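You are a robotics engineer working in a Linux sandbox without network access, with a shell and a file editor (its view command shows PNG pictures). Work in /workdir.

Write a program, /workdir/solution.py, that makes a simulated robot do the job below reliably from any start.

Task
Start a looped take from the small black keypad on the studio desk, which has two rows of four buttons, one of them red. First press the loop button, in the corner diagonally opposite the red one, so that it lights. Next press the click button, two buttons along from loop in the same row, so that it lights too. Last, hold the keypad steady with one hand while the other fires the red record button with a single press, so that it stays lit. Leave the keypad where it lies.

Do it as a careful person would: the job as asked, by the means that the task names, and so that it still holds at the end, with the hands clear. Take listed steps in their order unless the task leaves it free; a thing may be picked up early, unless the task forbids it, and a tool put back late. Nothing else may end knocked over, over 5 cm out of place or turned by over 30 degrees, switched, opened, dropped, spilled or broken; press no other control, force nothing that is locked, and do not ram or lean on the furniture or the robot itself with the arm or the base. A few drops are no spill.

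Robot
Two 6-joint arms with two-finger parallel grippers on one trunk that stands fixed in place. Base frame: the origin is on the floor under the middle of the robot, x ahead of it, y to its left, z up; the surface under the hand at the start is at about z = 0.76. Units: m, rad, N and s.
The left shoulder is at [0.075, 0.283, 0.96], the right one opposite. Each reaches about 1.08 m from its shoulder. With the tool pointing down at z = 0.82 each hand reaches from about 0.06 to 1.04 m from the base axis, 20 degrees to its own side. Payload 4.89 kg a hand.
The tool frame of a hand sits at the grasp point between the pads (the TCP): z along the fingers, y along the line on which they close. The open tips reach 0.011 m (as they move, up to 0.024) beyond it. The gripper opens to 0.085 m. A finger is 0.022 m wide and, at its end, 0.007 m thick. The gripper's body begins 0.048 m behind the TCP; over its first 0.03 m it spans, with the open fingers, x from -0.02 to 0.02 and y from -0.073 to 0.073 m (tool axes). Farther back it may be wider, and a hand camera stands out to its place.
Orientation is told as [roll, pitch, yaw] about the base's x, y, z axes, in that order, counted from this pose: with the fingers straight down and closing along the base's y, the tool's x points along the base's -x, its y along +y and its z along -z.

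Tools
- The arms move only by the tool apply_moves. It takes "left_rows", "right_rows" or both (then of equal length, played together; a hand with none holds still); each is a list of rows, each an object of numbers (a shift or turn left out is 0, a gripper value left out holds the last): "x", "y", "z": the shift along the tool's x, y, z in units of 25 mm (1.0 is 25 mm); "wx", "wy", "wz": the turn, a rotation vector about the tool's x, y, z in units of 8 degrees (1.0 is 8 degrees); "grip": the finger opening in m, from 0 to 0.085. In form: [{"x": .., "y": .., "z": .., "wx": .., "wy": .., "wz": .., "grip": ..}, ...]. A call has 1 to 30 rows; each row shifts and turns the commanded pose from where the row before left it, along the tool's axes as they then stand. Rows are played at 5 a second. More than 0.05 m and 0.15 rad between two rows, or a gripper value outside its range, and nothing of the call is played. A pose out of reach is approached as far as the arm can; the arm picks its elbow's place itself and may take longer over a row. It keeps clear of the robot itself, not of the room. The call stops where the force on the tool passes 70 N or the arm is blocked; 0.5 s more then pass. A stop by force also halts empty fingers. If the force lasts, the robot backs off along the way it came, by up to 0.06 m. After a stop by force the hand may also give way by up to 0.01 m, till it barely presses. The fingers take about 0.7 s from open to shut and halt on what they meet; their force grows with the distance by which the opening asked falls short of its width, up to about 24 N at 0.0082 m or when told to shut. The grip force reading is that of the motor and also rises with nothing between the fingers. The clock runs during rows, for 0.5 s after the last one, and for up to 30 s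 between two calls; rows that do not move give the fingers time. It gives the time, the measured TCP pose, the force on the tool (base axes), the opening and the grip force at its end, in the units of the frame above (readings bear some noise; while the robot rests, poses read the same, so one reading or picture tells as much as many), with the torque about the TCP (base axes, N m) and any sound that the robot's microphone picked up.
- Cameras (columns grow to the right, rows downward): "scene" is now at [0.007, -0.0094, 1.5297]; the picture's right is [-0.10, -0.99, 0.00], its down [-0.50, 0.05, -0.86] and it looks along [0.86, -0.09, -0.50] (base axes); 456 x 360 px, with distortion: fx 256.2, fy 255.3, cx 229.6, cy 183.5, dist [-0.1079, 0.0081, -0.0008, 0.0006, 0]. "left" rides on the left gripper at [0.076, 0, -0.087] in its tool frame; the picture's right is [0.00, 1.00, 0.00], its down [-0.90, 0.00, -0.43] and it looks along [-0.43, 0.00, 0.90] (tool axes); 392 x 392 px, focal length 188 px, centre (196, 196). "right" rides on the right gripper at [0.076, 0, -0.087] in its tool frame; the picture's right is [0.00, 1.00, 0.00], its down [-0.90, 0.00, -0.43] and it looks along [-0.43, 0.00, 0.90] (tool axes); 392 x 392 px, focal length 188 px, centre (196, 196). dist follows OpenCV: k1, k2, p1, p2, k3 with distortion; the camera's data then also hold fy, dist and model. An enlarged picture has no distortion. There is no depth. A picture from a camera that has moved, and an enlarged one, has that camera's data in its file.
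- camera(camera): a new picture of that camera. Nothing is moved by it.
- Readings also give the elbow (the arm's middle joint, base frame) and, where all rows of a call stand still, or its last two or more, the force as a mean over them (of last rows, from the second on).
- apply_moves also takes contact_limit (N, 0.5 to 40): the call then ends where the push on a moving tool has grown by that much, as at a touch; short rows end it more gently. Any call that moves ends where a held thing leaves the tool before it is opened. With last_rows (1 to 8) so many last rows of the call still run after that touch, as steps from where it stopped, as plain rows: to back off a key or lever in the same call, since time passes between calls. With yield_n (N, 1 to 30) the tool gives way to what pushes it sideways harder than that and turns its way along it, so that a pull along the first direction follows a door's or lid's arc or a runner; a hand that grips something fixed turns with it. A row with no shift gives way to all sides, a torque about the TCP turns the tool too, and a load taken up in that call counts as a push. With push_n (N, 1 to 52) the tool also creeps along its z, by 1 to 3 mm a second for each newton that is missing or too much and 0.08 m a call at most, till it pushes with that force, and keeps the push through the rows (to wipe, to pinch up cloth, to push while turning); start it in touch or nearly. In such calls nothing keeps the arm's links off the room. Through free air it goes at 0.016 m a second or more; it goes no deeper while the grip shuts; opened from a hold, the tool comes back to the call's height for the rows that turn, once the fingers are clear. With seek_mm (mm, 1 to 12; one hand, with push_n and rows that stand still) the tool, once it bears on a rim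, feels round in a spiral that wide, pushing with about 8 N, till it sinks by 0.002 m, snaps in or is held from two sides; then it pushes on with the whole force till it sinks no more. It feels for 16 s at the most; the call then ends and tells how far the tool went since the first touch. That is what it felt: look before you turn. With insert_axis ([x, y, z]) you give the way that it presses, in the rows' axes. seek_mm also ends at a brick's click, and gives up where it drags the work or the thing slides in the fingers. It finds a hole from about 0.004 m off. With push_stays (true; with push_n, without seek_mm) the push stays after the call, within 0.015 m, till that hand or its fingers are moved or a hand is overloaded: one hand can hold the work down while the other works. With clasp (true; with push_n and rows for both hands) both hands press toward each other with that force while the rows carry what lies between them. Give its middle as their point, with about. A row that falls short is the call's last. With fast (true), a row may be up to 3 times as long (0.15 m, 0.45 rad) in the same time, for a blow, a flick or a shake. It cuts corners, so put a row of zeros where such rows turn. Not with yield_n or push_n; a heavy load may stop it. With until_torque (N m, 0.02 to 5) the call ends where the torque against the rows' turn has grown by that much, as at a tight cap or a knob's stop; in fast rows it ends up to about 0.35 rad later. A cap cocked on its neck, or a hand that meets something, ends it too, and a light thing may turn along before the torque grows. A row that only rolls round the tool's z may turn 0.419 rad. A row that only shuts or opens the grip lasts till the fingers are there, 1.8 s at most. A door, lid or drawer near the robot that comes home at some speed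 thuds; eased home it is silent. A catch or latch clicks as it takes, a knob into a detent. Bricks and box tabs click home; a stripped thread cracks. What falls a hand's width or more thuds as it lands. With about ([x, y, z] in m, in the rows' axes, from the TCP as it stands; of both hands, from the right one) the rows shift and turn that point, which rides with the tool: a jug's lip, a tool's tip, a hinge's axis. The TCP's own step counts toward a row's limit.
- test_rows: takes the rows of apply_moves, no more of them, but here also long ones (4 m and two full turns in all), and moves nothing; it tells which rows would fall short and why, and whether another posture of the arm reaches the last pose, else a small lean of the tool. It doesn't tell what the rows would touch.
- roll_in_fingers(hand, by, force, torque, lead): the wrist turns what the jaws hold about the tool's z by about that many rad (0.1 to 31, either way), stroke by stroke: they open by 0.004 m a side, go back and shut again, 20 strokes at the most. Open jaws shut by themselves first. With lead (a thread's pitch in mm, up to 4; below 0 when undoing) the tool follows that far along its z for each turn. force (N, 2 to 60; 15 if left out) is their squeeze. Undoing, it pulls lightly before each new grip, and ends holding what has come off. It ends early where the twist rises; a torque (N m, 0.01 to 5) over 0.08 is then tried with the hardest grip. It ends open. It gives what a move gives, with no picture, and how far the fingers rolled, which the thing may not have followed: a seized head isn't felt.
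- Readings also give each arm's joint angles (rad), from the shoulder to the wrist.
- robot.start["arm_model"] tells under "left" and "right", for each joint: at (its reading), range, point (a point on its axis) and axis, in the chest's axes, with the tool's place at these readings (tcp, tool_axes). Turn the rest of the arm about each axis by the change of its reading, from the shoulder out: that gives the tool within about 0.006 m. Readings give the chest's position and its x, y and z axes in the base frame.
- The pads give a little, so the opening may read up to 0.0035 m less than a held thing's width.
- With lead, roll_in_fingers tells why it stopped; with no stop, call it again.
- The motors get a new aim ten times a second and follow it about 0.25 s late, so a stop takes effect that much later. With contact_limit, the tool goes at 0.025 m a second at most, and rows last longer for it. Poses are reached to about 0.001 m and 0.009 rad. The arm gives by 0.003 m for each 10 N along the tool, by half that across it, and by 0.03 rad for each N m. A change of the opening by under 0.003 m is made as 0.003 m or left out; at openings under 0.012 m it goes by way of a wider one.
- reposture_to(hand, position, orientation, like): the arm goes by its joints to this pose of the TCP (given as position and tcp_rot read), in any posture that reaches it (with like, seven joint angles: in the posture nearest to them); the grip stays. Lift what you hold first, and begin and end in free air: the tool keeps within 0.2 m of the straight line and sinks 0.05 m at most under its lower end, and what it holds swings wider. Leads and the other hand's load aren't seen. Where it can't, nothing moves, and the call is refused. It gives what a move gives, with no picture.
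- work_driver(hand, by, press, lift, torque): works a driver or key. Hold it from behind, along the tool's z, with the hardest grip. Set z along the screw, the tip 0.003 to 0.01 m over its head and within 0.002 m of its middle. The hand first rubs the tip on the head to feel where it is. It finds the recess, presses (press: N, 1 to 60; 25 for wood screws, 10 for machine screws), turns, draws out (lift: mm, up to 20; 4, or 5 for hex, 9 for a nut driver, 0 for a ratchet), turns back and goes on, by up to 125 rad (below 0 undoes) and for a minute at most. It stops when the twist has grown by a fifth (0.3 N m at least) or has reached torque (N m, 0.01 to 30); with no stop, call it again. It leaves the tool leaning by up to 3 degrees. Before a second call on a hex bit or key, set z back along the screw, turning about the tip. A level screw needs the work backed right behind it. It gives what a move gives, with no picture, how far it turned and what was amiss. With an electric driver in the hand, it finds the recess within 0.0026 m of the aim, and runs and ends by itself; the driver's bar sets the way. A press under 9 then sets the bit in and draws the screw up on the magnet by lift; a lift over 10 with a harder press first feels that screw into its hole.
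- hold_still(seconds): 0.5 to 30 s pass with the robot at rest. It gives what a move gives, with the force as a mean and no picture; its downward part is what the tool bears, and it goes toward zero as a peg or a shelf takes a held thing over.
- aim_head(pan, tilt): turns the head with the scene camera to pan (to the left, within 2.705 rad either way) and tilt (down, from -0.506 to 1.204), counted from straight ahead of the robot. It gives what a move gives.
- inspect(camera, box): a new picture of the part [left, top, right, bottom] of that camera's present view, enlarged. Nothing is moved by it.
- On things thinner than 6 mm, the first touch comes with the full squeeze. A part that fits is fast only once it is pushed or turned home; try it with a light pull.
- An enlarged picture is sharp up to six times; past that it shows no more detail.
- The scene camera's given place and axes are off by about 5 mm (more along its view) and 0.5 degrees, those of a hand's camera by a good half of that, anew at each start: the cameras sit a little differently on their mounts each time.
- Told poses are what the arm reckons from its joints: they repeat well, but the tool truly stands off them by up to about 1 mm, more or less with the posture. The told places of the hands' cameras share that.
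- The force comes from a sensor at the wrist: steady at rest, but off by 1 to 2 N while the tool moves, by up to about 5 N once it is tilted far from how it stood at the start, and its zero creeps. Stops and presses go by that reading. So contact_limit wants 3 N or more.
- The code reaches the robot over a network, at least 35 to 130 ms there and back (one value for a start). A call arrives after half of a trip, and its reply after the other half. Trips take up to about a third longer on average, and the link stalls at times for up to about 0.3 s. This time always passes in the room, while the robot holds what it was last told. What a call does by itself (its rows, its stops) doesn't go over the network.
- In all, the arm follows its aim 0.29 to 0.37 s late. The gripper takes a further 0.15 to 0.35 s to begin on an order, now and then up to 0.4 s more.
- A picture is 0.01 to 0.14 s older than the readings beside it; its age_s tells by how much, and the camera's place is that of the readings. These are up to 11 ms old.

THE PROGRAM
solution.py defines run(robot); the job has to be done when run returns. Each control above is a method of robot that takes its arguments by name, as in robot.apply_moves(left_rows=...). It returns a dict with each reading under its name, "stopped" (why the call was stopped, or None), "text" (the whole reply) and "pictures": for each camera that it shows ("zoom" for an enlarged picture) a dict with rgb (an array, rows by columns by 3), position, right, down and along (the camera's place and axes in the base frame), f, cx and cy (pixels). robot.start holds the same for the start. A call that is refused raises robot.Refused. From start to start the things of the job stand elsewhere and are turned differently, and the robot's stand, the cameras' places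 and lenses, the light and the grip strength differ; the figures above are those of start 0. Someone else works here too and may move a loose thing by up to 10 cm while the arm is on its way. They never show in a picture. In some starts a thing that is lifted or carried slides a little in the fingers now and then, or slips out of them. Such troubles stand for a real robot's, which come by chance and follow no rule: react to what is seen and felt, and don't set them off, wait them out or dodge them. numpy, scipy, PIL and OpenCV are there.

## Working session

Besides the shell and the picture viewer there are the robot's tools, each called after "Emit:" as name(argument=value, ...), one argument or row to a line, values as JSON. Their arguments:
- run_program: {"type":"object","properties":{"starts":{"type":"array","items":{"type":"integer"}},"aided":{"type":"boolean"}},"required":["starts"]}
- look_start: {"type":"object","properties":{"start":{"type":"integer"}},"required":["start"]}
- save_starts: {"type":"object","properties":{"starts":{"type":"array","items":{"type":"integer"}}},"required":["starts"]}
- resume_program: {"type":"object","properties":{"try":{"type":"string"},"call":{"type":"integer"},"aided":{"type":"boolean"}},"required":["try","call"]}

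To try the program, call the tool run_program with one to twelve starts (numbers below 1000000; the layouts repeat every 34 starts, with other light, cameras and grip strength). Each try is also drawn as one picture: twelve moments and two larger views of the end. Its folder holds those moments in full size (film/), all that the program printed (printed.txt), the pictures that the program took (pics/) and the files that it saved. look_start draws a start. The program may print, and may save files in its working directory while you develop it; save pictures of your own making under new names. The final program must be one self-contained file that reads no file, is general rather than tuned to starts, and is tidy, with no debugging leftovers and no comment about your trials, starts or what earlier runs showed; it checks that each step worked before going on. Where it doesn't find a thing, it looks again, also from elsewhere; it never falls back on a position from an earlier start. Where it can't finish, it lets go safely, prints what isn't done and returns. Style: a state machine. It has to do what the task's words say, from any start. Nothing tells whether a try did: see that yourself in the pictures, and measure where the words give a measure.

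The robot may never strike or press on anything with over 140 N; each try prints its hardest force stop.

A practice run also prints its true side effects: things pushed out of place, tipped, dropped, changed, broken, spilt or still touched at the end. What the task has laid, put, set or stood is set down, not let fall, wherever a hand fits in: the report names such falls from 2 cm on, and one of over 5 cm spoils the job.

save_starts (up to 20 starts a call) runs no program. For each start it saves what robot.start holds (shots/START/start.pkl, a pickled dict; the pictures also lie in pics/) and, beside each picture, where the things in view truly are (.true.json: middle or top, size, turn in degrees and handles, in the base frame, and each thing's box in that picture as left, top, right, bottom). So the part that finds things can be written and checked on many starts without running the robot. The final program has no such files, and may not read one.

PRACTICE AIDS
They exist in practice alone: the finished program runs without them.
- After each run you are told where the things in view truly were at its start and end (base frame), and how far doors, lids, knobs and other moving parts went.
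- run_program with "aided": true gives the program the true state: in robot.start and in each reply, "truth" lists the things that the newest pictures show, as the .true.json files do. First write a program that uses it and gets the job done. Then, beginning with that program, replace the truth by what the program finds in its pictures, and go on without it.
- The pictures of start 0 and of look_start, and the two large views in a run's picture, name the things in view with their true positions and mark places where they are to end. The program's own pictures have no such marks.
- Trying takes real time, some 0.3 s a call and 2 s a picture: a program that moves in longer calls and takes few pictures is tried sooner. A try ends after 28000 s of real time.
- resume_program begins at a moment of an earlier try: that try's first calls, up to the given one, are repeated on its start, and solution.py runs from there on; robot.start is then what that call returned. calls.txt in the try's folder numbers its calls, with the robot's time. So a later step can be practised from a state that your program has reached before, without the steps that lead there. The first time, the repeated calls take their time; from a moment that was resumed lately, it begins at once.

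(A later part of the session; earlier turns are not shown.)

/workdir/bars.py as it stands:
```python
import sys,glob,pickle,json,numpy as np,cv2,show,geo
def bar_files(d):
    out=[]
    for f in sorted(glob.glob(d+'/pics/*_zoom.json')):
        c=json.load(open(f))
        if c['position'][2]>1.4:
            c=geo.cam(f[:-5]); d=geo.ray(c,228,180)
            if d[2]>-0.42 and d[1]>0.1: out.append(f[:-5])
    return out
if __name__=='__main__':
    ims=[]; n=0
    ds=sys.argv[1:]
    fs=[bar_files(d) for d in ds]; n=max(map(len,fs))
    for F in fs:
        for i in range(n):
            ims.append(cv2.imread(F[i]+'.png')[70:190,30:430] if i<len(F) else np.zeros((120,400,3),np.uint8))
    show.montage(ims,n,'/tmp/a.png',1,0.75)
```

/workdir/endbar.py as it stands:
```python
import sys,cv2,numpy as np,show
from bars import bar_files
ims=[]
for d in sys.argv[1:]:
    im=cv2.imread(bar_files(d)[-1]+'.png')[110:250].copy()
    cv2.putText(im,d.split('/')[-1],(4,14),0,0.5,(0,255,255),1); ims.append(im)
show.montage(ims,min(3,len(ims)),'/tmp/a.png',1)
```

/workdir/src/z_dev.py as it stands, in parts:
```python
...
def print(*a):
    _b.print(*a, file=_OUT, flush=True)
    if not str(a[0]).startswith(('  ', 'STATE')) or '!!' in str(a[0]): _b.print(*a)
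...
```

Emit:
run_program(
  starts=[431,432,433,434,435,436,437,438,439,440,441],
)

```text
start 431: the program ran to its end; ended at 111 s after 54 calls; force stops 0; side effects: none; picture: runs/022_start431/film.png
truly, at the start (base frame, m): transport loop button middle [0.876, 0.108, 0.781], slid to -0.0 (shut 0.0, open 0.003); transport click button middle [0.868, 0.057, 0.781], slid to -0.0 (shut 0.0, open 0.003); transport keypad middle [0.887, 0.067, 0.774], turned -99.0 degrees; transport record button middle [0.899, 0.025, 0.787], slid to -0.0 (shut 0.0, open 0.003); keyboard arrow right key middle [0.763, 0.365, 0.77], slid to -0.0 (shut 0.0, open 0.002); keyboard arrow down key middle [0.763, 0.389, 0.77], slid to -0.0 (shut 0.0, open 0.002); keyboard arrow left key middle [0.764, 0.413, 0.77], slid to -0.0 (shut 0.0, open 0.002); keyboard number pad 0 key middle [0.786, 0.34, 0.77], slid to -0.0 (shut 0.0, open 0.002); keyboard arrow up key middle [0.787, 0.388, 0.77], slid to -0.0 (shut 0.0, open 0.002); keyboard number pad point key middle [0.785, 0.316, 0.77], slid to -0.0 (shut 0.0, open 0.002); undo key middle [0.764, 0.461, 0.77], slid to -0.0 (shut 0.0, open 0.002); keyboard number pad plus key middle [0.785, 0.292, 0.77], slid to -0.0 (shut 0.0, open 0.002); keyboard number pad 1 key middle [0.809, 0.34, 0.77], slid to -0.0 (shut 0.0, open 0.002); equaliser air knob middle [0.914, -0.338, 0.821], turned to 135.0 degrees (shut 0.0, open 270.0); keyboard star key middle [0.788, 0.46, 0.77], slid to -0.0 (shut 0.0, open 0.002); keyboard number pad 2 key middle [0.809, 0.316, 0.77], slid to -0.0 (shut 0.0, open 0.002)
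truly, at the end (base frame, m): transport loop button middle [0.877, 0.108, 0.781], slid to -0.0 (shut 0.0, open 0.003); transport click button middle [0.868, 0.057, 0.781], slid to -0.0 (shut 0.0, open 0.003); transport keypad middle [0.887, 0.067, 0.774], turned -99.0 degrees; transport record button middle [0.899, 0.025, 0.787], slid to -0.0 (shut 0.0, open 0.003); save key middle [0.811, 0.412, 0.77], slid to -0.0 (shut 0.0, open 0.002); keyboard number pad 3 key middle [0.808, 0.292, 0.77], slid to -0.0 (shut 0.0, open 0.002); computer keyboard middle [0.812, 0.495, 0.764], turned -91.0 degrees; computer mouse middle [0.755, 0.155, 0.773], turned -125.0 degrees; equaliser air knob middle [0.914, -0.338, 0.821], turned to 135.0 degrees (shut 0.0, open 270.0); equaliser bite knob middle [0.931, -0.282, 0.821], turned to 135.0 degrees (shut 0.0, open 270.0); compressor makeup knob middle [0.981, -0.385, 0.866], turned to 0.0 degrees (shut 0.0, open 270.0); equaliser body knob middle [0.948, -0.227, 0.821], turned to 135.0 degrees (shut 0.0, open 270.0)
truly, parts that move: transport loop button slides from 0 (shut) to 3 (open) mm: -0 at the start, -0 to -0 on the way, -0 at the end; transport click button slides from 0 (shut) to 3 (open) mm: -0 at the start, -0 to -0 on the way, -0 at the end; transport record button slides from 0 (shut) to 3 (open) mm: -0 at the start, -0 to -0 on the way, -0 at the end; keyboard arrow right key slides from 0 (shut) to 2 (open) mm: -0 at the start, -0 to -0 on the way, -0 at the end; keyboard arrow down key slides from 0 (shut) to 2 (open) mm: -0 at the start, -0 to -0 on the way, -0 at the end; keyboard arrow left key slides from 0 (shut) to 2 (open) mm: -0 at the start, -0 to -0 on the way, -0 at the end; keyboard number pad 0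 key slides from 0 (shut) to 2 (open) mm: -0 at the start, -0 to -0 on the way, -0 at the end; keyboard arrow up key slides from 0 (shut) to 2 (open) mm: -0 at the start, -0 to -0 on the way, -0 at the end
The looped take is running.

start 432: the program ran to its end; ended at 111 s after 56 calls; force stops 0; side effects: none; picture: runs/022_start432/film.png
truly, at the start (base frame, m): transport keypad middle [0.964, 0.114, 0.774], turned -141.0 degrees; keyboard arrow right key middle [0.813, 0.415, 0.77], slid to -0.0 (shut 0.0, open 0.002); computer mouse middle [0.805, 0.205, 0.773], turned -125.0 degrees; keyboard arrow down key middle [0.813, 0.439, 0.77], slid to -0.0 (shut 0.0, open 0.002); keyboard number pad plus key middle [0.835, 0.342, 0.77], slid to -0.0 (shut 0.0, open 0.002); keyboard number pad point key middle [0.835, 0.366, 0.77], slid to -0.0 (shut 0.0, open 0.002); keyboard arrow left key middle [0.814, 0.463, 0.77], slid to -0.0 (shut 0.0, open 0.002); keyboard number pad 0 key middle [0.836, 0.39, 0.77], slid to -0.0 (shut 0.0, open 0.002)
truly, at the end (base frame, m): transport loop button middle [0.984, 0.151, 0.781], slid to -0.0 (shut 0.0, open 0.003); transport click button middle [0.943, 0.119, 0.781], slid to -0.0 (shut 0.0, open 0.003); transport keypad middle [0.964, 0.114, 0.774], turned -141.0 degrees; transport record button middle [0.945, 0.075, 0.787], slid to -0.0 (shut 0.0, open 0.003); computer mouse middle [0.805, 0.205, 0.773], turned -125.0 degrees; save key middle [0.861, 0.462, 0.77], slid to -0.0 (shut 0.0, open 0.002); computer keyboard middle [0.862, 0.545, 0.764], turned -91.0 degrees; equaliser air knob middle [0.964, -0.288, 0.821], turned to 135.0 degrees (shut 0.0, open 270.0); equaliser bite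 knob middle [0.981, -0.232, 0.821], turned to 135.0 degrees (shut 0.0, open 270.0)
truly, parts that move: keyboard arrow right key slides from 0 (shut) to 2 (open) mm: -0 at the start, -0 to -0 on the way, -0 at the end; keyboard arrow down key slides from 0 (shut) to 2 (open) mm: -0 at the start, -0 to -0 on the way, -0 at the end; keyboard number pad plus key slides from 0 (shut) to 2 (open) mm: -0 at the start, -0 to -0 on the way, -0 at the end; keyboard number pad point key slides from 0 (shut) to 2 (open) mm: -0 at the start, -0 to -0 on the way, -0 at the end; keyboard arrow left key slides from 0 (shut) to 2 (open) mm: -0 at the start, -0 to -0 on the way, -0 at the end; keyboard number pad 0 key slides from 0 (shut) to 2 (open) mm: -0 at the start, -0 to -0 on the way, -0 at the end; keyboard arrow up key slides from 0 (shut) to 2 (open) mm: -0 at the start, -0 to -0 on the way, -0 at the end; undo key slides from 0 (shut) to 2 (open) mm: -0 at the start, -0 to -0 on the way, -0 at the end
The looped take is running.

start 433: the program ran to its end; ended at 112 s after 55 calls; force stops 0; side effects: none; picture: runs/022_start433/film.png
truly, at the start (base frame, m): transport keypad middle [0.986, 0.027, 0.774], turned -99.0 degrees; transport record button middle [0.998, -0.014, 0.787], slid to -0.0 (shut 0.0, open 0.003); keyboard arrow right key middle [0.763, 0.365, 0.77], slid to -0.0 (shut 0.0, open 0.002); keyboard arrow down key middle [0.763, 0.389, 0.77], slid to -0.0 (shut 0.0, open 0.002); keyboard arrow left key middle [0.764, 0.413, 0.77], slid to -0.0 (shut 0.0, open 0.002); keyboard number pad point key middle [0.785, 0.316, 0.77], slid to -0.0 (shut 0.0, open 0.002); keyboard number pad plus key middle [0.785, 0.292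, 0.77], slid to -0.0 (shut 0.0, open 0.002); keyboard number pad 0 key middle [0.786, 0.34, 0.77], slid to -0.0 (shut 0.0, open 0.002); keyboard arrow up key middle [0.787, 0.388, 0.77], slid to -0.0 (shut 0.0, open 0.002); keyboard number pad 2 key middle [0.809, 0.316, 0.77], slid to -0.0 (shut 0.0, open 0.002); undo key middle [0.764, 0.461, 0.77], slid to -0.0 (shut 0.0, open 0.002); keyboard number pad 3 key middle [0.808, 0.292, 0.77], slid to -0.0 (shut 0.0, open 0.002); keyboard number pad 1 key middle [0.809, 0.34, 0.77], slid to -0.0 (shut 0.0, open 0.002); computer mouse middle [0.755, 0.155, 0.773], turned -125.0 degrees; save key middle [0.811, 0.412, 0.77], slid to -0.0 (shut 0.0, open 0.002); keyboard star key middle [0.788, 0.46, 0.77], slid to -0.0 (shut 0.0, open 0.002)
truly, at the end (base frame, m): transport loop button middle [0.975, 0.068, 0.781], slid to -0.0 (shut 0.0, open 0.003); transport click button middle [0.968, 0.016, 0.781], slid to -0.0 (shut 0.0, open 0.003); transport keypad middle [0.987, 0.027, 0.774], turned -99.0 degrees; transport record button middle [0.999, -0.015, 0.787], slid to -0.0 (shut 0.0, open 0.003); save key middle [0.811, 0.412, 0.77], slid to -0.0 (shut 0.0, open 0.002); computer keyboard middle [0.812, 0.495, 0.764], turned -91.0 degrees; computer mouse middle [0.755, 0.155, 0.773], turned -125.0 degrees; equaliser air knob middle [0.914, -0.338, 0.821], turned to 135.0 degrees (shut 0.0, open 270.0); equaliser bite knob middle [0.931, -0.282, 0.821], turned to 135.0 degrees (shut 0.0, open 270.0); compressor makeup knob middle [0.981, -0.385, 0.866], turned to 0.0 degrees (shut 0.0, open 270.0); equaliser body knob middle [0.948, -0.227, 0.821], turned to 135.0 degrees (shut 0.0, open 270.0); compressor attack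 dial middle [0.999, -0.328, 0.866], turned to 0.0 degrees (shut 0.0, open 180.0)
truly, parts that move: transport record button slides from 0 (shut) to 3 (open) mm: -0 at the start, -0 to -0 on the way, -0 at the end; keyboard arrow right key slides from 0 (shut) to 2 (open) mm: -0 at the start, -0 to -0 on the way, -0 at the end; keyboard arrow down key slides from 0 (shut) to 2 (open) mm: -0 at the start, -0 to -0 on the way, -0 at the end; keyboard arrow left key slides from 0 (shut) to 2 (open) mm: -0 at the start, -0 to -0 on the way, -0 at the end; keyboard number pad point key slides from 0 (shut) to 2 (open) mm: -0 at the start, -0 to -0 on the way, -0 at the end; keyboard number pad plus key slides from 0 (shut) to 2 (open) mm: -0 at the start, -0 to -0 on the way, -0 at the end; keyboard number pad 0 key slides from 0 (shut) to 2 (open) mm: -0 at the start, -0 to -0 on the way, -0 at the end; keyboard arrow up key slides from 0 (shut) to 2 (open) mm: -0 at the start, -0 to -0 on the way, -0 at the end
The looped take is running.

start 434: the program ran to its end; ended at 113 s after 54 calls; force stops 0; side effects: none; picture: runs/022_start434/film.png
truly, at the start (base frame, m): transport click button middle [0.921, 0.029, 0.781], slid to -0.0 (shut 0.0, open 0.003); transport keypad middle [0.934, 0.047, 0.774], turned -74.0 degrees; transport record button middle [0.962, 0.014, 0.787], slid to -0.0 (shut 0.0, open 0.003); keyboard number pad plus key middle [0.785, 0.292, 0.77], slid to -0.0 (shut 0.0, open 0.002); keyboard number pad point key middle [0.785, 0.316, 0.77], slid to -0.0 (shut 0.0, open 0.002); keyboard arrow right key middle [0.763, 0.365, 0.77], slid to -0.0 (shut 0.0, open 0.002); keyboard number pad 0 key middle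 [0.786, 0.34, 0.77], slid to -0.0 (shut 0.0, open 0.002); keyboard number pad 3 key middle [0.808, 0.292, 0.77], slid to -0.0 (shut 0.0, open 0.002); computer mouse middle [0.755, 0.155, 0.773], turned -125.0 degrees; keyboard number pad 2 key middle [0.809, 0.316, 0.77], slid to -0.0 (shut 0.0, open 0.002); keyboard arrow down key middle [0.763, 0.389, 0.77], slid to -0.0 (shut 0.0, open 0.002); keyboard number pad 1 key middle [0.809, 0.34, 0.77], slid to -0.0 (shut 0.0, open 0.002); keyboard number pad 6 key middle [0.831, 0.291, 0.77], slid to -0.0 (shut 0.0, open 0.002); keyboard arrow up key middle [0.787, 0.388, 0.77], slid to -0.0 (shut 0.0, open 0.002); keyboard number pad 5 key middle [0.832, 0.315, 0.77], slid to -0.0 (shut 0.0, open 0.002); keyboard arrow left key middle [0.764, 0.413, 0.77], slid to -0.0 (shut 0.0, open 0.002)
truly, at the end (base frame, m): transport loop button middle [0.907, 0.079, 0.781], slid to -0.0 (shut 0.0, open 0.003); transport click button middle [0.921, 0.029, 0.781], slid to -0.0 (shut 0.0, open 0.003); transport keypad middle [0.934, 0.047, 0.774], turned -74.0 degrees; transport record button middle [0.963, 0.014, 0.787], slid to -0.0 (shut 0.0, open 0.003); undo key middle [0.764, 0.461, 0.77], slid to -0.0 (shut 0.0, open 0.002); save key middle [0.811, 0.412, 0.77], slid to -0.0 (shut 0.0, open 0.002); computer keyboard middle [0.812, 0.495, 0.764], turned -91.0 degrees; computer mouse middle [0.755, 0.155, 0.773], turned -125.0 degrees; equaliser air knob middle [0.914, -0.338, 0.821], turned to 135.0 degrees (shut 0.0, open 270.0); equaliser bite knob middle [0.931, -0.282, 0.821], turned to 135.0 degrees (shut 0.0, open 270.0); compressor makeup knob middle [0.981, -0.385, 0.866], turned to 0.0 degrees (shut 0.0, open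 270.0); equaliser body knob middle [0.948, -0.227, 0.821], turned to 135.0 degrees (shut 0.0, open 270.0); compressor attack dial middle [0.999, -0.328, 0.866], turned to 0.0 degrees (shut 0.0, open 180.0)
truly, parts that move: transport click button slides from 0 (shut) to 3 (open) mm: -0 at the start, -0 to -0 on the way, -0 at the end; transport record button slides from 0 (shut) to 3 (open) mm: -0 at the start, -0 to -0 on the way, -0 at the end; keyboard number pad plus key slides from 0 (shut) to 2 (open) mm: -0 at the start, -0 to -0 on the way, -0 at the end; keyboard number pad point key slides from 0 (shut) to 2 (open) mm: -0 at the start, -0 to -0 on the way, -0 at the end; keyboard arrow right key slides from 0 (shut) to 2 (open) mm: -0 at the start, -0 to -0 on the way, -0 at the end; keyboard number pad 0 key slides from 0 (shut) to 2 (open) mm: -0 at the start, -0 to -0 on the way, -0 at the end; keyboard number pad 3 key slides from 0 (shut) to 2 (open) mm: -0 at the start, -0 to -0 on the way, -0 at the end; keyboard number pad 2 key slides from 0 (shut) to 2 (open) mm: -0 at the start, -0 to -0 on the way, -0 at the end
The looped take is running.

start 435: the program ran to its end; ended at 115 s after 54 calls; force stops 0; side effects: none; picture: runs/022_start435/film.png
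truly, at the start (base frame, m): transport keypad middle [0.905, 0.075, 0.774], turned -5.0 degrees; keyboard arrow right key middle [0.763, 0.365, 0.77], slid to -0.0 (shut 0.0, open 0.002); keyboard arrow down key middle [0.763, 0.389, 0.77], slid to -0.0 (shut 0.0, open 0.002); keyboard arrow left key middle [0.764, 0.413, 0.77], slid to -0.0 (shut 0.0, open 0.002); keyboard number pad point key middle [0.785, 0.316, 0.77], slid to -0.0 (shut 0.0, open 0.002); keyboard number pad 0 key middle [0.786, 0.34, 0.77], slid to -0.0 (shut 0.0, open 0.002); keyboard number pad plus key middle [0.785, 0.292, 0.77], slid to -0.0 (shut 0.0, open 0.002); keyboard arrow up key middle [0.787, 0.388, 0.77], slid to -0.0 (shut 0.0, open 0.002); undo key middle [0.764, 0.461, 0.77], slid to -0.0 (shut 0.0, open 0.002); keyboard number pad 2 key middle [0.809, 0.316, 0.77], slid to -0.0 (shut 0.0, open 0.002); keyboard number pad 1 key middle [0.809, 0.34, 0.77], slid to -0.0 (shut 0.0, open 0.002); keyboard number pad 3 key middle [0.808, 0.292, 0.77], slid to -0.0 (shut 0.0, open 0.002); computer mouse middle [0.755, 0.155, 0.773], turned -125.0 degrees; keyboard star key middle [0.788, 0.46, 0.77], slid to -0.0 (shut 0.0, open 0.002); save key middle [0.811, 0.412, 0.77], slid to -0.0 (shut 0.0, open 0.002); keyboard question mark key middle [0.788, 0.484, 0.77], slid to -0.0 (shut 0.0, open 0.002)
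truly, at the end (base frame, m): transport loop button middle [0.865, 0.061, 0.781], slid to -0.0 (shut 0.0, open 0.003); transport click button middle [0.917, 0.057, 0.781], slid to -0.0 (shut 0.0, open 0.003); transport keypad middle [0.905, 0.075, 0.774], turned -5.0 degrees; transport record button middle [0.946, 0.089, 0.787], slid to -0.0 (shut 0.0, open 0.003); computer keyboard middle [0.812, 0.495, 0.764], turned -91.0 degrees; computer mouse middle [0.755, 0.155, 0.773], turned -125.0 degrees; equaliser bite knob middle [0.931, -0.282, 0.821], turned to 135.0 degrees (shut 0.0, open 270.0); equaliser body knob middle [0.948, -0.227, 0.821], turned to 135.0 degrees (shut 0.0, open 270.0); transport rewind button middle [0.868, 0.097, 0.787], slid to -0.0 (shut 0.0, open 0.003)
truly, parts that move: keyboard arrow right key slides from 0 (shut) to 2 (open) mm: -0 at the start, -0 to -0 on the way, -0 at the end; keyboard arrow down key slides from 0 (shut) to 2 (open) mm: -0 at the start, -0 to -0 on the way, -0 at the end; keyboard arrow left key slides from 0 (shut) to 2 (open) mm: -0 at the start, -0 to -0 on the way, -0 at the end; keyboard number pad point key slides from 0 (shut) to 2 (open) mm: -0 at the start, -0 to -0 on the way, -0 at the end; keyboard number pad 0 key slides from 0 (shut) to 2 (open) mm: -0 at the start, -0 to -0 on the way, -0 at the end; keyboard number pad plus key slides from 0 (shut) to 2 (open) mm: -0 at the start, -0 to -0 on the way, -0 at the end; keyboard arrow up key slides from 0 (shut) to 2 (open) mm: -0 at the start, -0 to -0 on the way, -0 at the end; undo key slides from 0 (shut) to 2 (open) mm: -0 at the start, -0 to -0 on the way, -0 at the end
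The looped take is running.

start 436: the program ran to its end; ended at 107 s after 54 calls; force stops 0; side effects: none; picture: runs/022_start436/film.png
truly, at the start (base frame, m): transport loop button middle [0.894, 0.084, 0.781], slid to -0.0 (shut 0.0, open 0.003); transport click button middle [0.906, 0.033, 0.781], slid to -0.0 (shut 0.0, open 0.003); transport keypad middle [0.92, 0.05, 0.774], turned -77.0 degrees; transport record button middle [0.947, 0.016, 0.787], slid to -0.0 (shut 0.0, open 0.003); keyboard arrow right key middle [0.763, 0.365, 0.77], slid to -0.0 (shut 0.0, open 0.002); keyboard number pad point key middle [0.785, 0.316, 0.77], slid to -0.0 (shut 0.0, open 0.002); keyboard number pad 0 key middle [0.786, 0.34, 0.77], slid to -0.0 (shut 0.0, open 0.002); keyboard number pad plus key middle [0.785, 0.292, 0.77], slid to -0.0 (shut 0.0, open 0.002); keyboard arrow down key middle [0.763, 0.389, 0.77], slid to -0.0 (shut 0.0, open 0.002); keyboard number pad 2 key middle [0.809, 0.316, 0.77], slid to -0.0 (shut 0.0, open 0.002); keyboard number pad 1 key middle [0.809, 0.34, 0.77], slid to -0.0 (shut 0.0, open 0.002); keyboard arrow up key middle [0.787, 0.388, 0.77], slid to -0.0 (shut 0.0, open 0.002); keyboard number pad 3 key middle [0.808, 0.292, 0.77], slid to -0.0 (shut 0.0, open 0.002); keyboard arrow left key middle [0.764, 0.413, 0.77], slid to -0.0 (shut 0.0, open 0.002); keyboard number pad 5 key middle [0.832, 0.315, 0.77], slid to -0.0 (shut 0.0, open 0.002); keyboard number pad 4 key middle [0.832, 0.339, 0.77], slid to -0.0 (shut 0.0, open 0.002)
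truly, at the end (base frame, m): transport loop button middle [0.895, 0.084, 0.781], slid to -0.0 (shut 0.0, open 0.003); transport click button middle [0.907, 0.033, 0.781], slid to -0.0 (shut 0.0, open 0.003); transport keypad middle [0.921, 0.05, 0.774], turned -77.0 degrees; transport record button middle [0.947, 0.016, 0.787], slid to -0.0 (shut 0.0, open 0.003); computer keyboard middle [0.812, 0.495, 0.764], turned -91.0 degrees; computer mouse middle [0.755, 0.155, 0.773], turned -125.0 degrees; equaliser bite knob middle [0.931, -0.282, 0.821], turned to 135.0 degrees (shut 0.0, open 270.0)
truly, parts that move: transport loop button slides from 0 (shut) to 3 (open) mm: -0 at the start, -0 to -0 on the way, -0 at the end; transport click button slides from 0 (shut) to 3 (open) mm: -0 at the start, -0 to -0 on the way, -0 at the end; transport record button slides from 0 (shut) to 3 (open) mm: -0 at the start, -0 to -0 on the way, -0 at the end; keyboard arrow right key slides from 0 (shut) to 2 (open) mm: -0 at the start, -0 to -0 on the way, -0 at the end; keyboard number pad point key slides from 0 (shut) to 2 (open) mm: -0 at the start, -0 to -0 on the way, -0 at the end; keyboard number pad 0 key slides from 0 (shut) to 2 (open) mm: -0 at the start, -0 to -0 on the way, -0 at the end; keyboard number pad plus key slides from 0 (shut) to 2 (open) mm: -0 at the start, -0 to -0 on the way, -0 at the end; keyboard arrow down key slides from 0 (shut) to 2 (open) mm: -0 at the start, -0 to -0 on the way, -0 at the end
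The looped take is running.

start 437: the program ran to its end; ended at 110 s after 54 calls; force stops 0; side effects: none; picture: runs/022_start437/film.png
truly, at the start (base frame, m): transport loop button middle [0.949, 0.05, 0.781], slid to -0.0 (shut 0.0, open 0.003); transport click button middle [0.911, 0.015, 0.781], slid to -0.0 (shut 0.0, open 0.003); transport keypad middle [0.932, 0.011, 0.774], turned -137.0 degrees; transport record button middle [0.916, -0.029, 0.787], slid to -0.0 (shut 0.0, open 0.003); keyboard arrow right key middle [0.763, 0.315, 0.77], slid to -0.0 (shut 0.0, open 0.002); keyboard arrow down key middle [0.763, 0.339, 0.77], slid to -0.0 (shut 0.0, open 0.002); keyboard arrow left key middle [0.764, 0.363, 0.77], slid to -0.0 (shut 0.0, open 0.002); keyboard number pad 0 key middle [0.786, 0.29, 0.77], slid to -0.0 (shut 0.0, open 0.002); keyboard arrow up key middle [0.787, 0.338, 0.77], slid to -0.0 (shut 0.0, open 0.002); keyboard number pad point key middle [0.785, 0.266, 0.77], slid to -0.0 (shut 0.0, open 0.002); undo key middle [0.764, 0.411, 0.77], slid to -0.0 (shut 0.0, open 0.002); keyboard number pad plus key middle [0.785, 0.242, 0.77], slid to -0.0 (shut 0.0, open 0.002); keyboard number pad 1 key middle [0.809, 0.29, 0.77], slid to -0.0 (shut 0.0, open 0.002); keyboard number pad 2 key middle [0.809, 0.266, 0.77], slid to -0.0 (shut 0.0, open 0.002); save key middle [0.811, 0.362, 0.77], slid to -0.0 (shut 0.0, open 0.002); keyboard star key middle [0.788, 0.41, 0.77], slid to -0.0 (shut 0.0, open 0.002)
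truly, at the end (base frame, m): transport loop button middle [0.949, 0.05, 0.781], slid to -0.0 (shut 0.0, open 0.003); transport click button middle [0.911, 0.015, 0.781], slid to -0.0 (shut 0.0, open 0.003); transport keypad middle [0.932, 0.011, 0.774], turned -137.0 degrees; transport record button middle [0.916, -0.029, 0.787], slid to -0.0 (shut 0.0, open 0.003); undo key middle [0.764, 0.411, 0.77], slid to -0.0 (shut 0.0, open 0.002); save key middle [0.811, 0.362, 0.77], slid to -0.0 (shut 0.0, open 0.002); computer keyboard middle [0.812, 0.445, 0.764], turned -91.0 degrees; equaliser air knob middle [0.914, -0.388, 0.821], turned to 135.0 degrees (shut 0.0, open 270.0); computer mouse middle [0.755, 0.105, 0.773], turned -125.0 degrees; equaliser bite knob middle [0.931, -0.332, 0.821], turned to 135.0 degrees (shut 0.0, open 270.0); equaliser body knob middle [0.948, -0.277, 0.821], turned to 135.0 degrees (shut 0.0, open 270.0); compressor makeup knob middle [0.981, -0.435, 0.866], turned to 0.0 degrees (shut 0.0, open 270.0); compressor attack dial middle [0.999, -0.378, 0.866], turned to 0.0 degrees (shut 0.0, open 180.0); equaliser bass knob middle [0.965, -0.221, 0.821], turned to 135.0 degrees (shut 0.0, open 270.0); compressor ratio dial middle [1.016, -0.321, 0.866], turned to 0.0 degrees (shut 0.0, open 180.0)
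truly, parts that move: transport loop button slides from 0 (shut) to 3 (open) mm: -0 at the start, -0 to -0 on the way, -0 at the end; transport click button slides from 0 (shut) to 3 (open) mm: -0 at the start, -0 to -0 on the way, -0 at the end; transport record button slides from 0 (shut) to 3 (open) mm: -0 at the start, -0 to -0 on the way, -0 at the end; keyboard arrow right key slides from 0 (shut) to 2 (open) mm: -0 at the start, -0 to -0 on the way, -0 at the end; keyboard arrow down key slides from 0 (shut) to 2 (open) mm: -0 at the start, -0 to -0 on the way, -0 at the end; keyboard arrow left key slides from 0 (shut) to 2 (open) mm: -0 at the start, -0 to -0 on the way, -0 at the end; keyboard number pad 0 key slides from 0 (shut) to 2 (open) mm: -0 at the start, -0 to -0 on the way, -0 at the end; keyboard arrow up key slides from 0 (shut) to 2 (open) mm: -0 at the start, -0 to -0 on the way, -0 at the end
The looped take is running.

start 438: the program ran to its end; ended at 112 s after 52 calls; force stops 0; side effects: none; picture: runs/022_start438/film.png
truly, at the start (base frame, m): transport keypad middle [0.997, 0.075, 0.774], turned -93.0 degrees; keyboard arrow down key middle [0.763, 0.389, 0.77], slid to -0.0 (shut 0.0, open 0.002); keyboard arrow left key middle [0.764, 0.413, 0.77], slid to -0.0 (shut 0.0, open 0.002); keyboard arrow right key middle [0.763, 0.365, 0.77], slid to -0.0 (shut 0.0, open 0.002); undo key middle [0.764, 0.461, 0.77], slid to -0.0 (shut 0.0, open 0.002); keyboard arrow up key middle [0.787, 0.388, 0.77], slid to -0.0 (shut 0.0, open 0.002); keyboard number pad 0 key middle [0.786, 0.34, 0.77], slid to -0.0 (shut 0.0, open 0.002); keyboard star key middle [0.788, 0.46, 0.77], slid to -0.0 (shut 0.0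, open 0.002); keyboard number pad point key middle [0.785, 0.316, 0.77], slid to -0.0 (shut 0.0, open 0.002); keyboard question mark key middle [0.788, 0.484, 0.77], slid to -0.0 (shut 0.0, open 0.002); save key middle [0.811, 0.412, 0.77], slid to -0.0 (shut 0.0, open 0.002); keyboard number pad 1 key middle [0.809, 0.34, 0.77], slid to -0.0 (shut 0.0, open 0.002); keyboard number pad plus key middle [0.785, 0.292, 0.77], slid to -0.0 (shut 0.0, open 0.002); keyboard hash key middle [0.811, 0.46, 0.77], slid to -0.0 (shut 0.0, open 0.002); keyboard point key middle [0.789, 0.508, 0.77], slid to -0.0 (shut 0.0, open 0.002); keyboard number pad 2 key middle [0.809, 0.316, 0.77], slid to -0.0 (shut 0.0, open 0.002)
truly, at the end (base frame, m): transport loop button middle [0.982, 0.114, 0.781], slid to -0.0 (shut 0.0, open 0.003); transport click button middle [0.98, 0.062, 0.781], slid to -0.0 (shut 0.0, open 0.003); transport keypad middle [0.997, 0.075, 0.774], turned -93.0 degrees; transport record button middle [1.014, 0.035, 0.787], slid to -0.0 (shut 0.0, open 0.003); save key middle [0.811, 0.412, 0.77], slid to -0.0 (shut 0.0, open 0.002); computer keyboard middle [0.812, 0.495, 0.764], turned -91.0 degrees; computer mouse middle [0.755, 0.155, 0.773], turned -125.0 degrees; equaliser bite knob middle [0.931, -0.282, 0.821], turned to 135.0 degrees (shut 0.0, open 270.0); equaliser body knob middle [0.948, -0.227, 0.821], turned to 135.0 degrees (shut 0.0, open 270.0)
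truly, parts that move: keyboard arrow down key slides from 0 (shut) to 2 (open) mm: -0 at the start, -0 to -0 on the way, -0 at the end; keyboard arrow left key slides from 0 (shut) to 2 (open) mm: -0 at the start, -0 to -0 on the way, -0 at the end; keyboard arrow right key slides from 0 (shut) to 2 (open) mm: -0 at the start, -0 to -0 on the way, -0 at the end; undo key slides from 0 (shut) to 2 (open) mm: -0 at the start, -0 to -0 on the way, -0 at the end; keyboard arrow up key slides from 0 (shut) to 2 (open) mm: -0 at the start, -0 to -0 on the way, -0 at the end; keyboard number pad 0 key slides from 0 (shut) to 2 (open) mm: -0 at the start, -0 to -0 on the way, -0 at the end; keyboard star key slides from 0 (shut) to 2 (open) mm: -0 at the start, -0 to -0 on the way, -0 at the end; keyboard number pad point key slides from 0 (shut) to 2 (open) mm: -0 at the start, -0 to -0 on the way, -0 at the end
The looped take is running.

start 439: the program ran to its end; ended at 111 s after 54 calls; force stops 0; side effects: none; picture: runs/022_start439/film.png
truly, at the start (base frame, m): transport click button middle [0.94, 0.047, 0.781], slid to -0.0 (shut 0.0, open 0.003); transport keypad middle [0.953, 0.03, 0.774], turned 179.0 degrees; transport record button middle [0.914, 0.012, 0.787], slid to -0.0 (shut 0.0, open 0.003); keyboard arrow right key middle [0.763, 0.365, 0.77], slid to -0.0 (shut 0.0, open 0.002); keyboard arrow down key middle [0.763, 0.389, 0.77], slid to -0.0 (shut 0.0, open 0.002); keyboard arrow left key middle [0.764, 0.413, 0.77], slid to -0.0 (shut 0.0, open 0.002); keyboard number pad 0 key middle [0.786, 0.34, 0.77], slid to -0.0 (shut 0.0, open 0.002); keyboard number pad point key middle [0.785, 0.316, 0.77], slid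 to -0.0 (shut 0.0, open 0.002); keyboard arrow up key middle [0.787, 0.388, 0.77], slid to -0.0 (shut 0.0, open 0.002); keyboard number pad plus key middle [0.785, 0.292, 0.77], slid to -0.0 (shut 0.0, open 0.002); undo key middle [0.764, 0.461, 0.77], slid to -0.0 (shut 0.0, open 0.002); keyboard number pad 1 key middle [0.809, 0.34, 0.77], slid to -0.0 (shut 0.0, open 0.002); keyboard number pad 2 key middle [0.809, 0.316, 0.77], slid to -0.0 (shut 0.0, open 0.002); keyboard number pad 3 key middle [0.808, 0.292, 0.77], slid to -0.0 (shut 0.0, open 0.002); save key middle [0.811, 0.412, 0.77], slid to -0.0 (shut 0.0, open 0.002); keyboard star key middle [0.788, 0.46, 0.77], slid to -0.0 (shut 0.0, open 0.002)
truly, at the end (base frame, m): transport loop button middle [0.993, 0.046, 0.781], slid to -0.0 (shut 0.0, open 0.003); transport click button middle [0.941, 0.047, 0.781], slid to -0.0 (shut 0.0, open 0.003); transport keypad middle [0.953, 0.03, 0.774], turned 179.0 degrees; computer keyboard middle [0.812, 0.495, 0.764], turned -91.0 degrees; computer mouse middle [0.755, 0.155, 0.773], turned -125.0 degrees; equaliser bite knob middle [0.931, -0.282, 0.821], turned to 135.0 degrees (shut 0.0, open 270.0)
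truly, parts that move: transport click button slides from 0 (shut) to 3 (open) mm: -0 at the start, -0 to -0 on the way, -0 at the end; transport record button slides from 0 (shut) to 3 (open) mm: -0 at the start, -0 to -0 on the way, -0 at the end; keyboard arrow right key slides from 0 (shut) to 2 (open) mm: -0 at the start, -0 to -0 on the way, -0 at the end; keyboard arrow down key slides from 0 (shut) to 2 (open) mm: -0 at the start, -0 to -0 on the way, -0 at the end; keyboard arrow left key slides from 0 (shut) to 2 (open) mm: -0 at the start, -0 to -0 on the way, -0 at the end; keyboard number pad 0 key slides from 0 (shut) to 2 (open) mm: -0 at the start, -0 to -0 on the way, -0 at the end; keyboard number pad point key slides from 0 (shut) to 2 (open) mm: -0 at the start, -0 to -0 on the way, -0 at the end; keyboard arrow up key slides from 0 (shut) to 2 (open) mm: -0 at the start, -0 to -0 on the way, -0 at the end
The looped take is running.

start 440: the program ran to its end; ended at 113 s after 55 calls; force stops 0; side effects: none; picture: runs/022_start440/film.png
truly, at the start (base frame, m): transport loop button middle [0.917, 0.234, 0.781], slid to -0.0 (shut 0.0, open 0.003); transport click button middle [0.912, 0.183, 0.781], slid to -0.0 (shut 0.0, open 0.003); transport keypad middle [0.93, 0.194, 0.774], turned -96.0 degrees; keyboard arrow right key middle [0.813, 0.415, 0.77], slid to -0.0 (shut 0.0, open 0.002); keyboard arrow down key middle [0.813, 0.439, 0.77], slid to -0.0 (shut 0.0, open 0.002); keyboard number pad plus key middle [0.835, 0.342, 0.77], slid to -0.0 (shut 0.0, open 0.002); keyboard number pad point key middle [0.835, 0.366, 0.77], slid to -0.0 (shut 0.0, open 0.002); keyboard number pad 0 key middle [0.836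, 0.39, 0.77], slid to -0.0 (shut 0.0, open 0.002); keyboard arrow left key middle [0.814, 0.463, 0.77], slid to -0.0 (shut 0.0, open 0.002); keyboard arrow up key middle [0.837, 0.438, 0.77], slid to -0.0 (shut 0.0, open 0.002); computer mouse middle [0.805, 0.205, 0.773], turned -125.0 degrees; keyboard number pad 3 key middle [0.858, 0.342, 0.77], slid to -0.0 (shut 0.0, open 0.002); keyboard number pad 2 key middle [0.859, 0.366, 0.77], slid to -0.0 (shut 0.0, open 0.002); keyboard number pad 1 key middle [0.859, 0.39, 0.77], slid to -0.0 (shut 0.0, open 0.002); undo key middle [0.814, 0.511, 0.77], slid to -0.0 (shut 0.0, open 0.002); keyboard number pad 6 key middle [0.881, 0.341, 0.77], slid to -0.0 (shut 0.0, open 0.002)
truly, at the end (base frame, m): transport loop button middle [0.918, 0.234, 0.781], slid to -0.0 (shut 0.0, open 0.003); transport click button middle [0.913, 0.183, 0.781], slid to -0.0 (shut 0.0, open 0.003); transport keypad middle [0.931, 0.194, 0.774], turned -96.0 degrees; transport record button middle [0.945, 0.153, 0.787], slid to -0.0 (shut 0.0, open 0.003); keyboard number pad 0 key middle [0.836, 0.39, 0.77], slid to -0.0 (shut 0.0, open 0.002); keyboard number pad 2 key middle [0.859, 0.366, 0.77], slid to -0.0 (shut 0.0, open 0.002); computer mouse middle [0.805, 0.205, 0.773], turned -125.0 degrees; save key middle [0.861, 0.462, 0.77], slid to -0.0 (shut 0.0, open 0.002); computer keyboard middle [0.862, 0.545, 0.764], turned -91.0 degrees; transport mark button middle [0.915, 0.208, 0.781], slid to -0.0 (shut 0.0, open 0.003); equaliser air knob middle [0.964, -0.288, 0.821], turned to 135.0 degrees (shut 0.0, open 270.0); transport bounce button middle [0.91, 0.157, 0.781], slid to -0.0 (shut 0.0, open 0.003); transport rewind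 button middle [0.953, 0.231, 0.787], slid to -0.0 (shut 0.0, open 0.003); transport stop button middle [0.951, 0.205, 0.787], slid to -0.0 (shut 0.0, open 0.003); equaliser bite knob middle [0.981, -0.232, 0.821], turned to 135.0 degrees (shut 0.0, open 270.0); transport play button middle [0.948, 0.179, 0.787], slid to -0.0 (shut 0.0, open 0.003)
truly, parts that move: transport loop button slides from 0 (shut) to 3 (open) mm: -0 at the start, -0 to -0 on the way, -0 at the end; transport click button slides from 0 (shut) to 3 (open) mm: -0 at the start, -0 to -0 on the way, -0 at the end; keyboard arrow right key slides from 0 (shut) to 2 (open) mm: -0 at the start, -0 to -0 on the way, -0 at the end; keyboard arrow down key slides from 0 (shut) to 2 (open) mm: -0 at the start, -0 to -0 on the way, -0 at the end; keyboard number pad plus key slides from 0 (shut) to 2 (open) mm: -0 at the start, -0 to -0 on the way, -0 at the end; keyboard number pad point key slides from 0 (shut) to 2 (open) mm: -0 at the start, -0 to -0 on the way, -0 at the end; keyboard number pad 0 key slides from 0 (shut) to 2 (open) mm: -0 at the start, -0 to -0 on the way, -0 at the end; keyboard arrow left key slides from 0 (shut) to 2 (open) mm: -0 at the start, -0 to -0 on the way, -0 at the end
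The looped take is running.

start 441: the program ran to its end; ended at 109 s after 54 calls; force stops 0; side effects: none; picture: runs/022_start441/film.png
truly, at the start (base frame, m): transport click button middle [0.914, 0.038, 0.781], slid to -0.0 (shut 0.0, open 0.003); transport keypad middle [0.935, 0.043, 0.774], turned -115.0 degrees; transport record button middle [0.935, 0.0, 0.787], slid to -0.0 (shut 0.0, open 0.003); keyboard arrow right key middle [0.763, 0.365, 0.77], slid to -0.0 (shut 0.0, open 0.002); keyboard arrow down key middle [0.763, 0.389, 0.77], slid to -0.0 (shut 0.0, open 0.002); keyboard arrow left key middle [0.764, 0.413, 0.77], slid to -0.0 (shut 0.0, open 0.002); keyboard number pad 0 key middle [0.786, 0.34, 0.77], slid to -0.0 (shut 0.0, open 0.002); keyboard number pad point key middle [0.785, 0.316, 0.77], slid to -0.0 (shut 0.0, open 0.002); keyboard number pad plus key middle [0.785, 0.292, 0.77], slid to -0.0 (shut 0.0, open 0.002); keyboard arrow up key middle [0.787, 0.388, 0.77], slid to -0.0 (shut 0.0, open 0.002); undo key middle [0.764, 0.461, 0.77], slid to -0.0 (shut 0.0, open 0.002); keyboard number pad 1 key middle [0.809, 0.34, 0.77], slid to -0.0 (shut 0.0, open 0.002); keyboard number pad 2 key middle [0.809, 0.316, 0.77], slid to -0.0 (shut 0.0, open 0.002); keyboard number pad 3 key middle [0.808, 0.292, 0.77], slid to -0.0 (shut 0.0, open 0.002); save key middle [0.811, 0.412, 0.77], slid to -0.0 (shut 0.0, open 0.002); keyboard star key middle [0.788, 0.46, 0.77], slid to -0.0 (shut 0.0, open 0.002)
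truly, at the end (base frame, m): transport loop button middle [0.936, 0.086, 0.781], slid to -0.0 (shut 0.0, open 0.003); transport click button middle [0.914, 0.038, 0.781], slid to -0.0 (shut 0.0, open 0.003); transport keypad middle [0.935, 0.043, 0.774], turned -115.0 degrees; transport record button middle [0.935, 0.0, 0.787], slid to -0.0 (shut 0.0, open 0.003); save key middle [0.811, 0.412, 0.77], slid to -0.0 (shut 0.0, open 0.002); computer keyboard middle [0.812, 0.495, 0.764], turned -91.0 degrees; computer mouse middle [0.755, 0.155, 0.773], turned -125.0 degrees; equaliser air knob middle [0.914, -0.338, 0.821], turned to 135.0 degrees (shut 0.0, open 270.0); equaliser bite knob middle [0.931, -0.282, 0.821], turned to 135.0 degrees (shut 0.0, open 270.0); compressor makeup knob middle [0.981, -0.385, 0.866], turned to 0.0 degrees (shut 0.0, open 270.0); equaliser body knob middle [0.948, -0.227, 0.821], turned to 135.0 degrees (shut 0.0, open 270.0); compressor attack dial middle [0.999, -0.328, 0.866], turned to 0.0 degrees (shut 0.0, open 180.0)
truly, parts that move: transport click button slides from 0 (shut) to 3 (open) mm: -0 at the start, -0 to -0 on the way, -0 at the end; transport record button slides from 0 (shut) to 3 (open) mm: -0 at the start, -0 to -0 on the way, -0 at the end; keyboard arrow right key slides from 0 (shut) to 2 (open) mm: -0 at the start, -0 to -0 on the way, -0 at the end; keyboard arrow down key slides from 0 (shut) to 2 (open) mm: -0 at the start, -0 to -0 on the way, -0 at the end; keyboard arrow left key slides from 0 (shut) to 2 (open) mm: -0 at the start, -0 to -0 on the way, -0 at the end; keyboard number pad 0 key slides from 0 (shut) to 2 (open) mm: -0 at the start, -0 to -0 on the way, -0 at the end; keyboard number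 pad point key slides from 0 (shut) to 2 (open) mm: -0 at the start, -0 to -0 on the way, -0 at the end; keyboard number pad plus key slides from 0 (shut) to 2 (open) mm: -0 at the start, -0 to -0 on the way, -0 at the end
The looped take is running.
```

```bash
cd /workdir && md5sum solution.py final_copy.py sol.py && md5sum runs/019_start4*/solution.py runs/021_start4*/solution.py runs/022_start4*/solution.py | awk '{print $1}' | sort | uniq -c && python3 endbar.py runs/021_start4* runs/022_start4* && cp /tmp/a.png /tmp/end22.png && cat runs/021_start4*/printed.txt runs/022_start4*/printed.txt | sort | uniq -c && python3 - <<'E'
import glob
from bars import bar_files
print({d[-3:]:len(bar_files(d)) for d in sorted(glob.glob('runs/019_start4*')+glob.glob('runs/02[12]_start4*'))})
E
```

```text
214c4e9d592f230af74da7f434580d7f  solution.py
214c4e9d592f230af74da7f434580d7f  final_copy.py
214c4e9d592f230af74da7f434580d7f  sol.py
     34 214c4e9d592f230af74da7f434580d7f
     22 The looped take is running.
{'408': 4, '409': 4, '410': 4, '411': 4, '412': 4, '413': 4, '414': 4, '415': 4, '416': 4, '417': 4, '418': 4, '419': 4, '420': 4, '421': 4, '422': 4, '423': 4, '424': 4, '425': 4, '426': 4, '427': 4, '428': 4, '429': 4, '430': 4, '431': 4, '432': 4, '433': 4, '434': 4, '435': 4, '436': 4, '437': 4, '438': 4, '439': 4, '440': 4, '441': 4}
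```

View /tmp/end22.png

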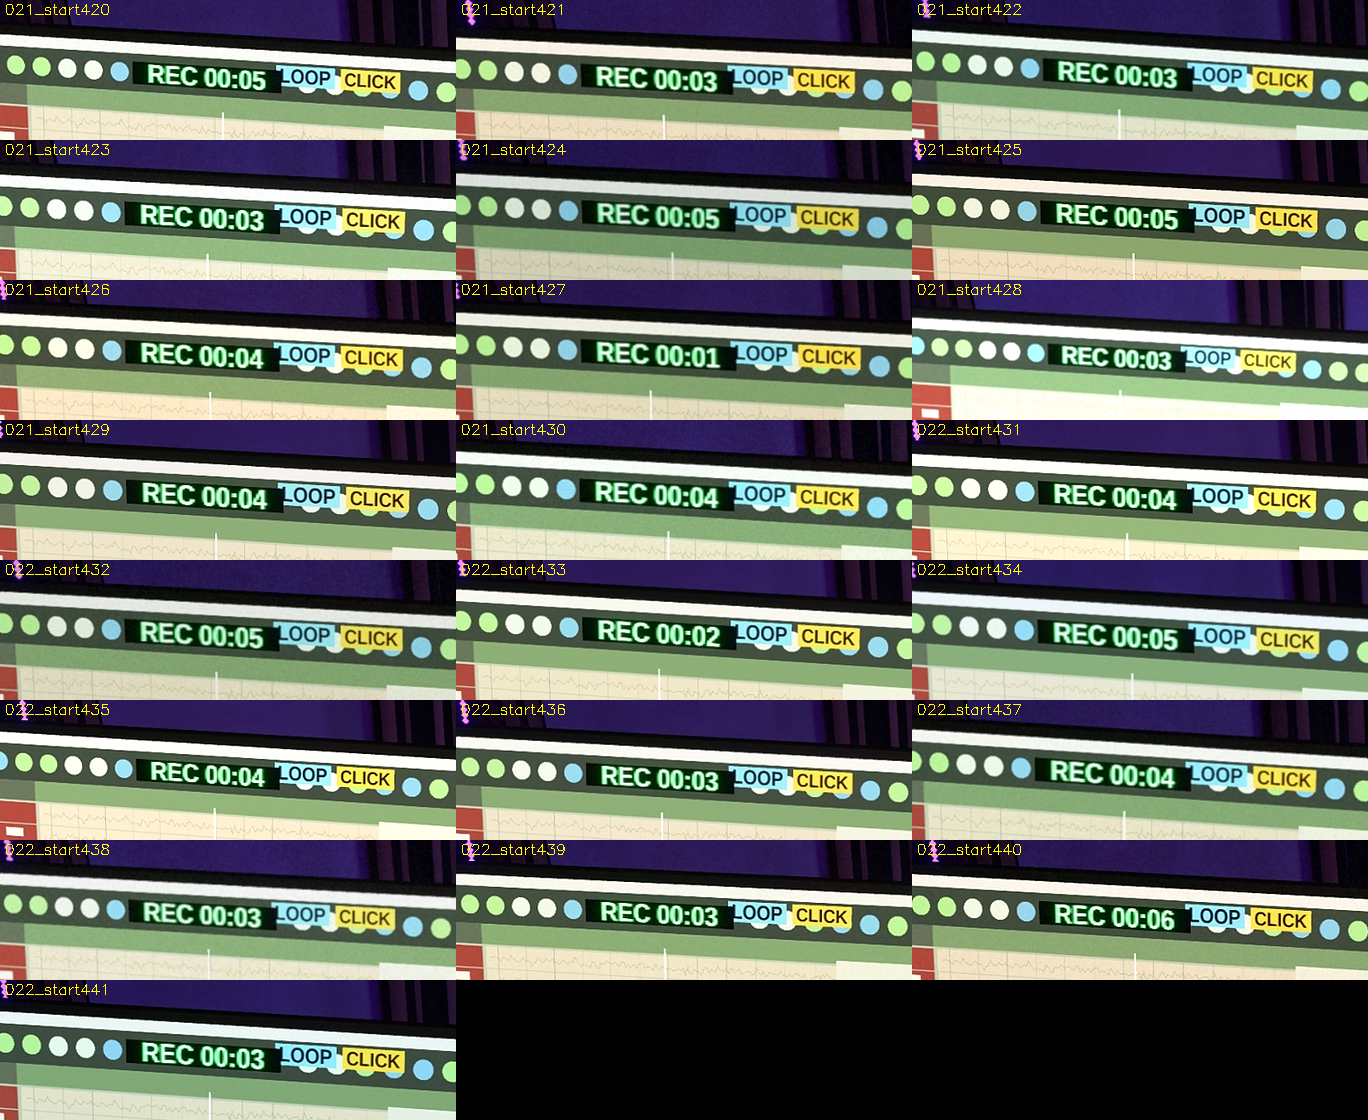

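View /workdir/runs/022_start441/film.png

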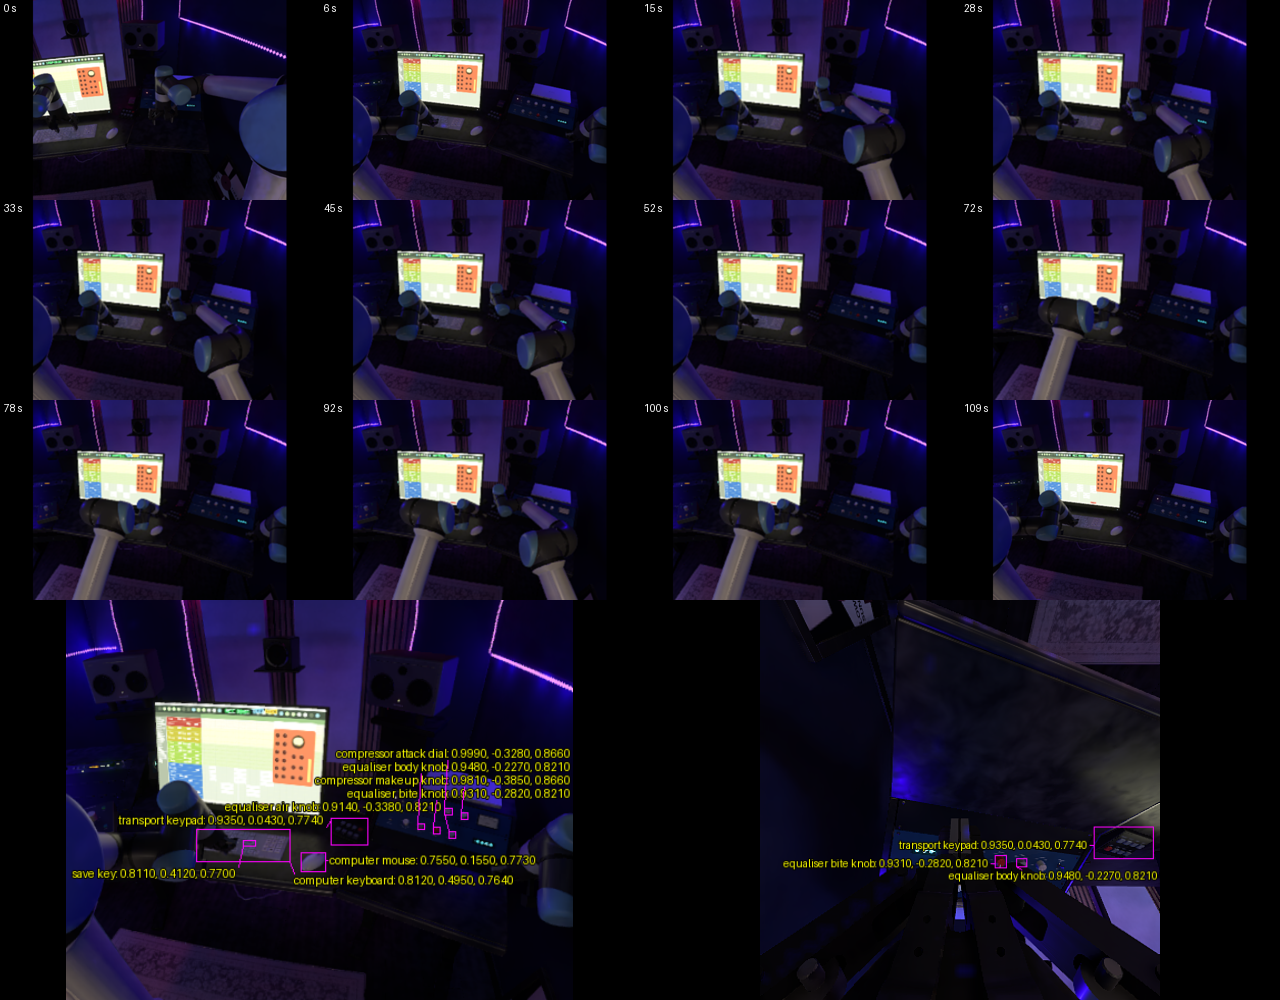

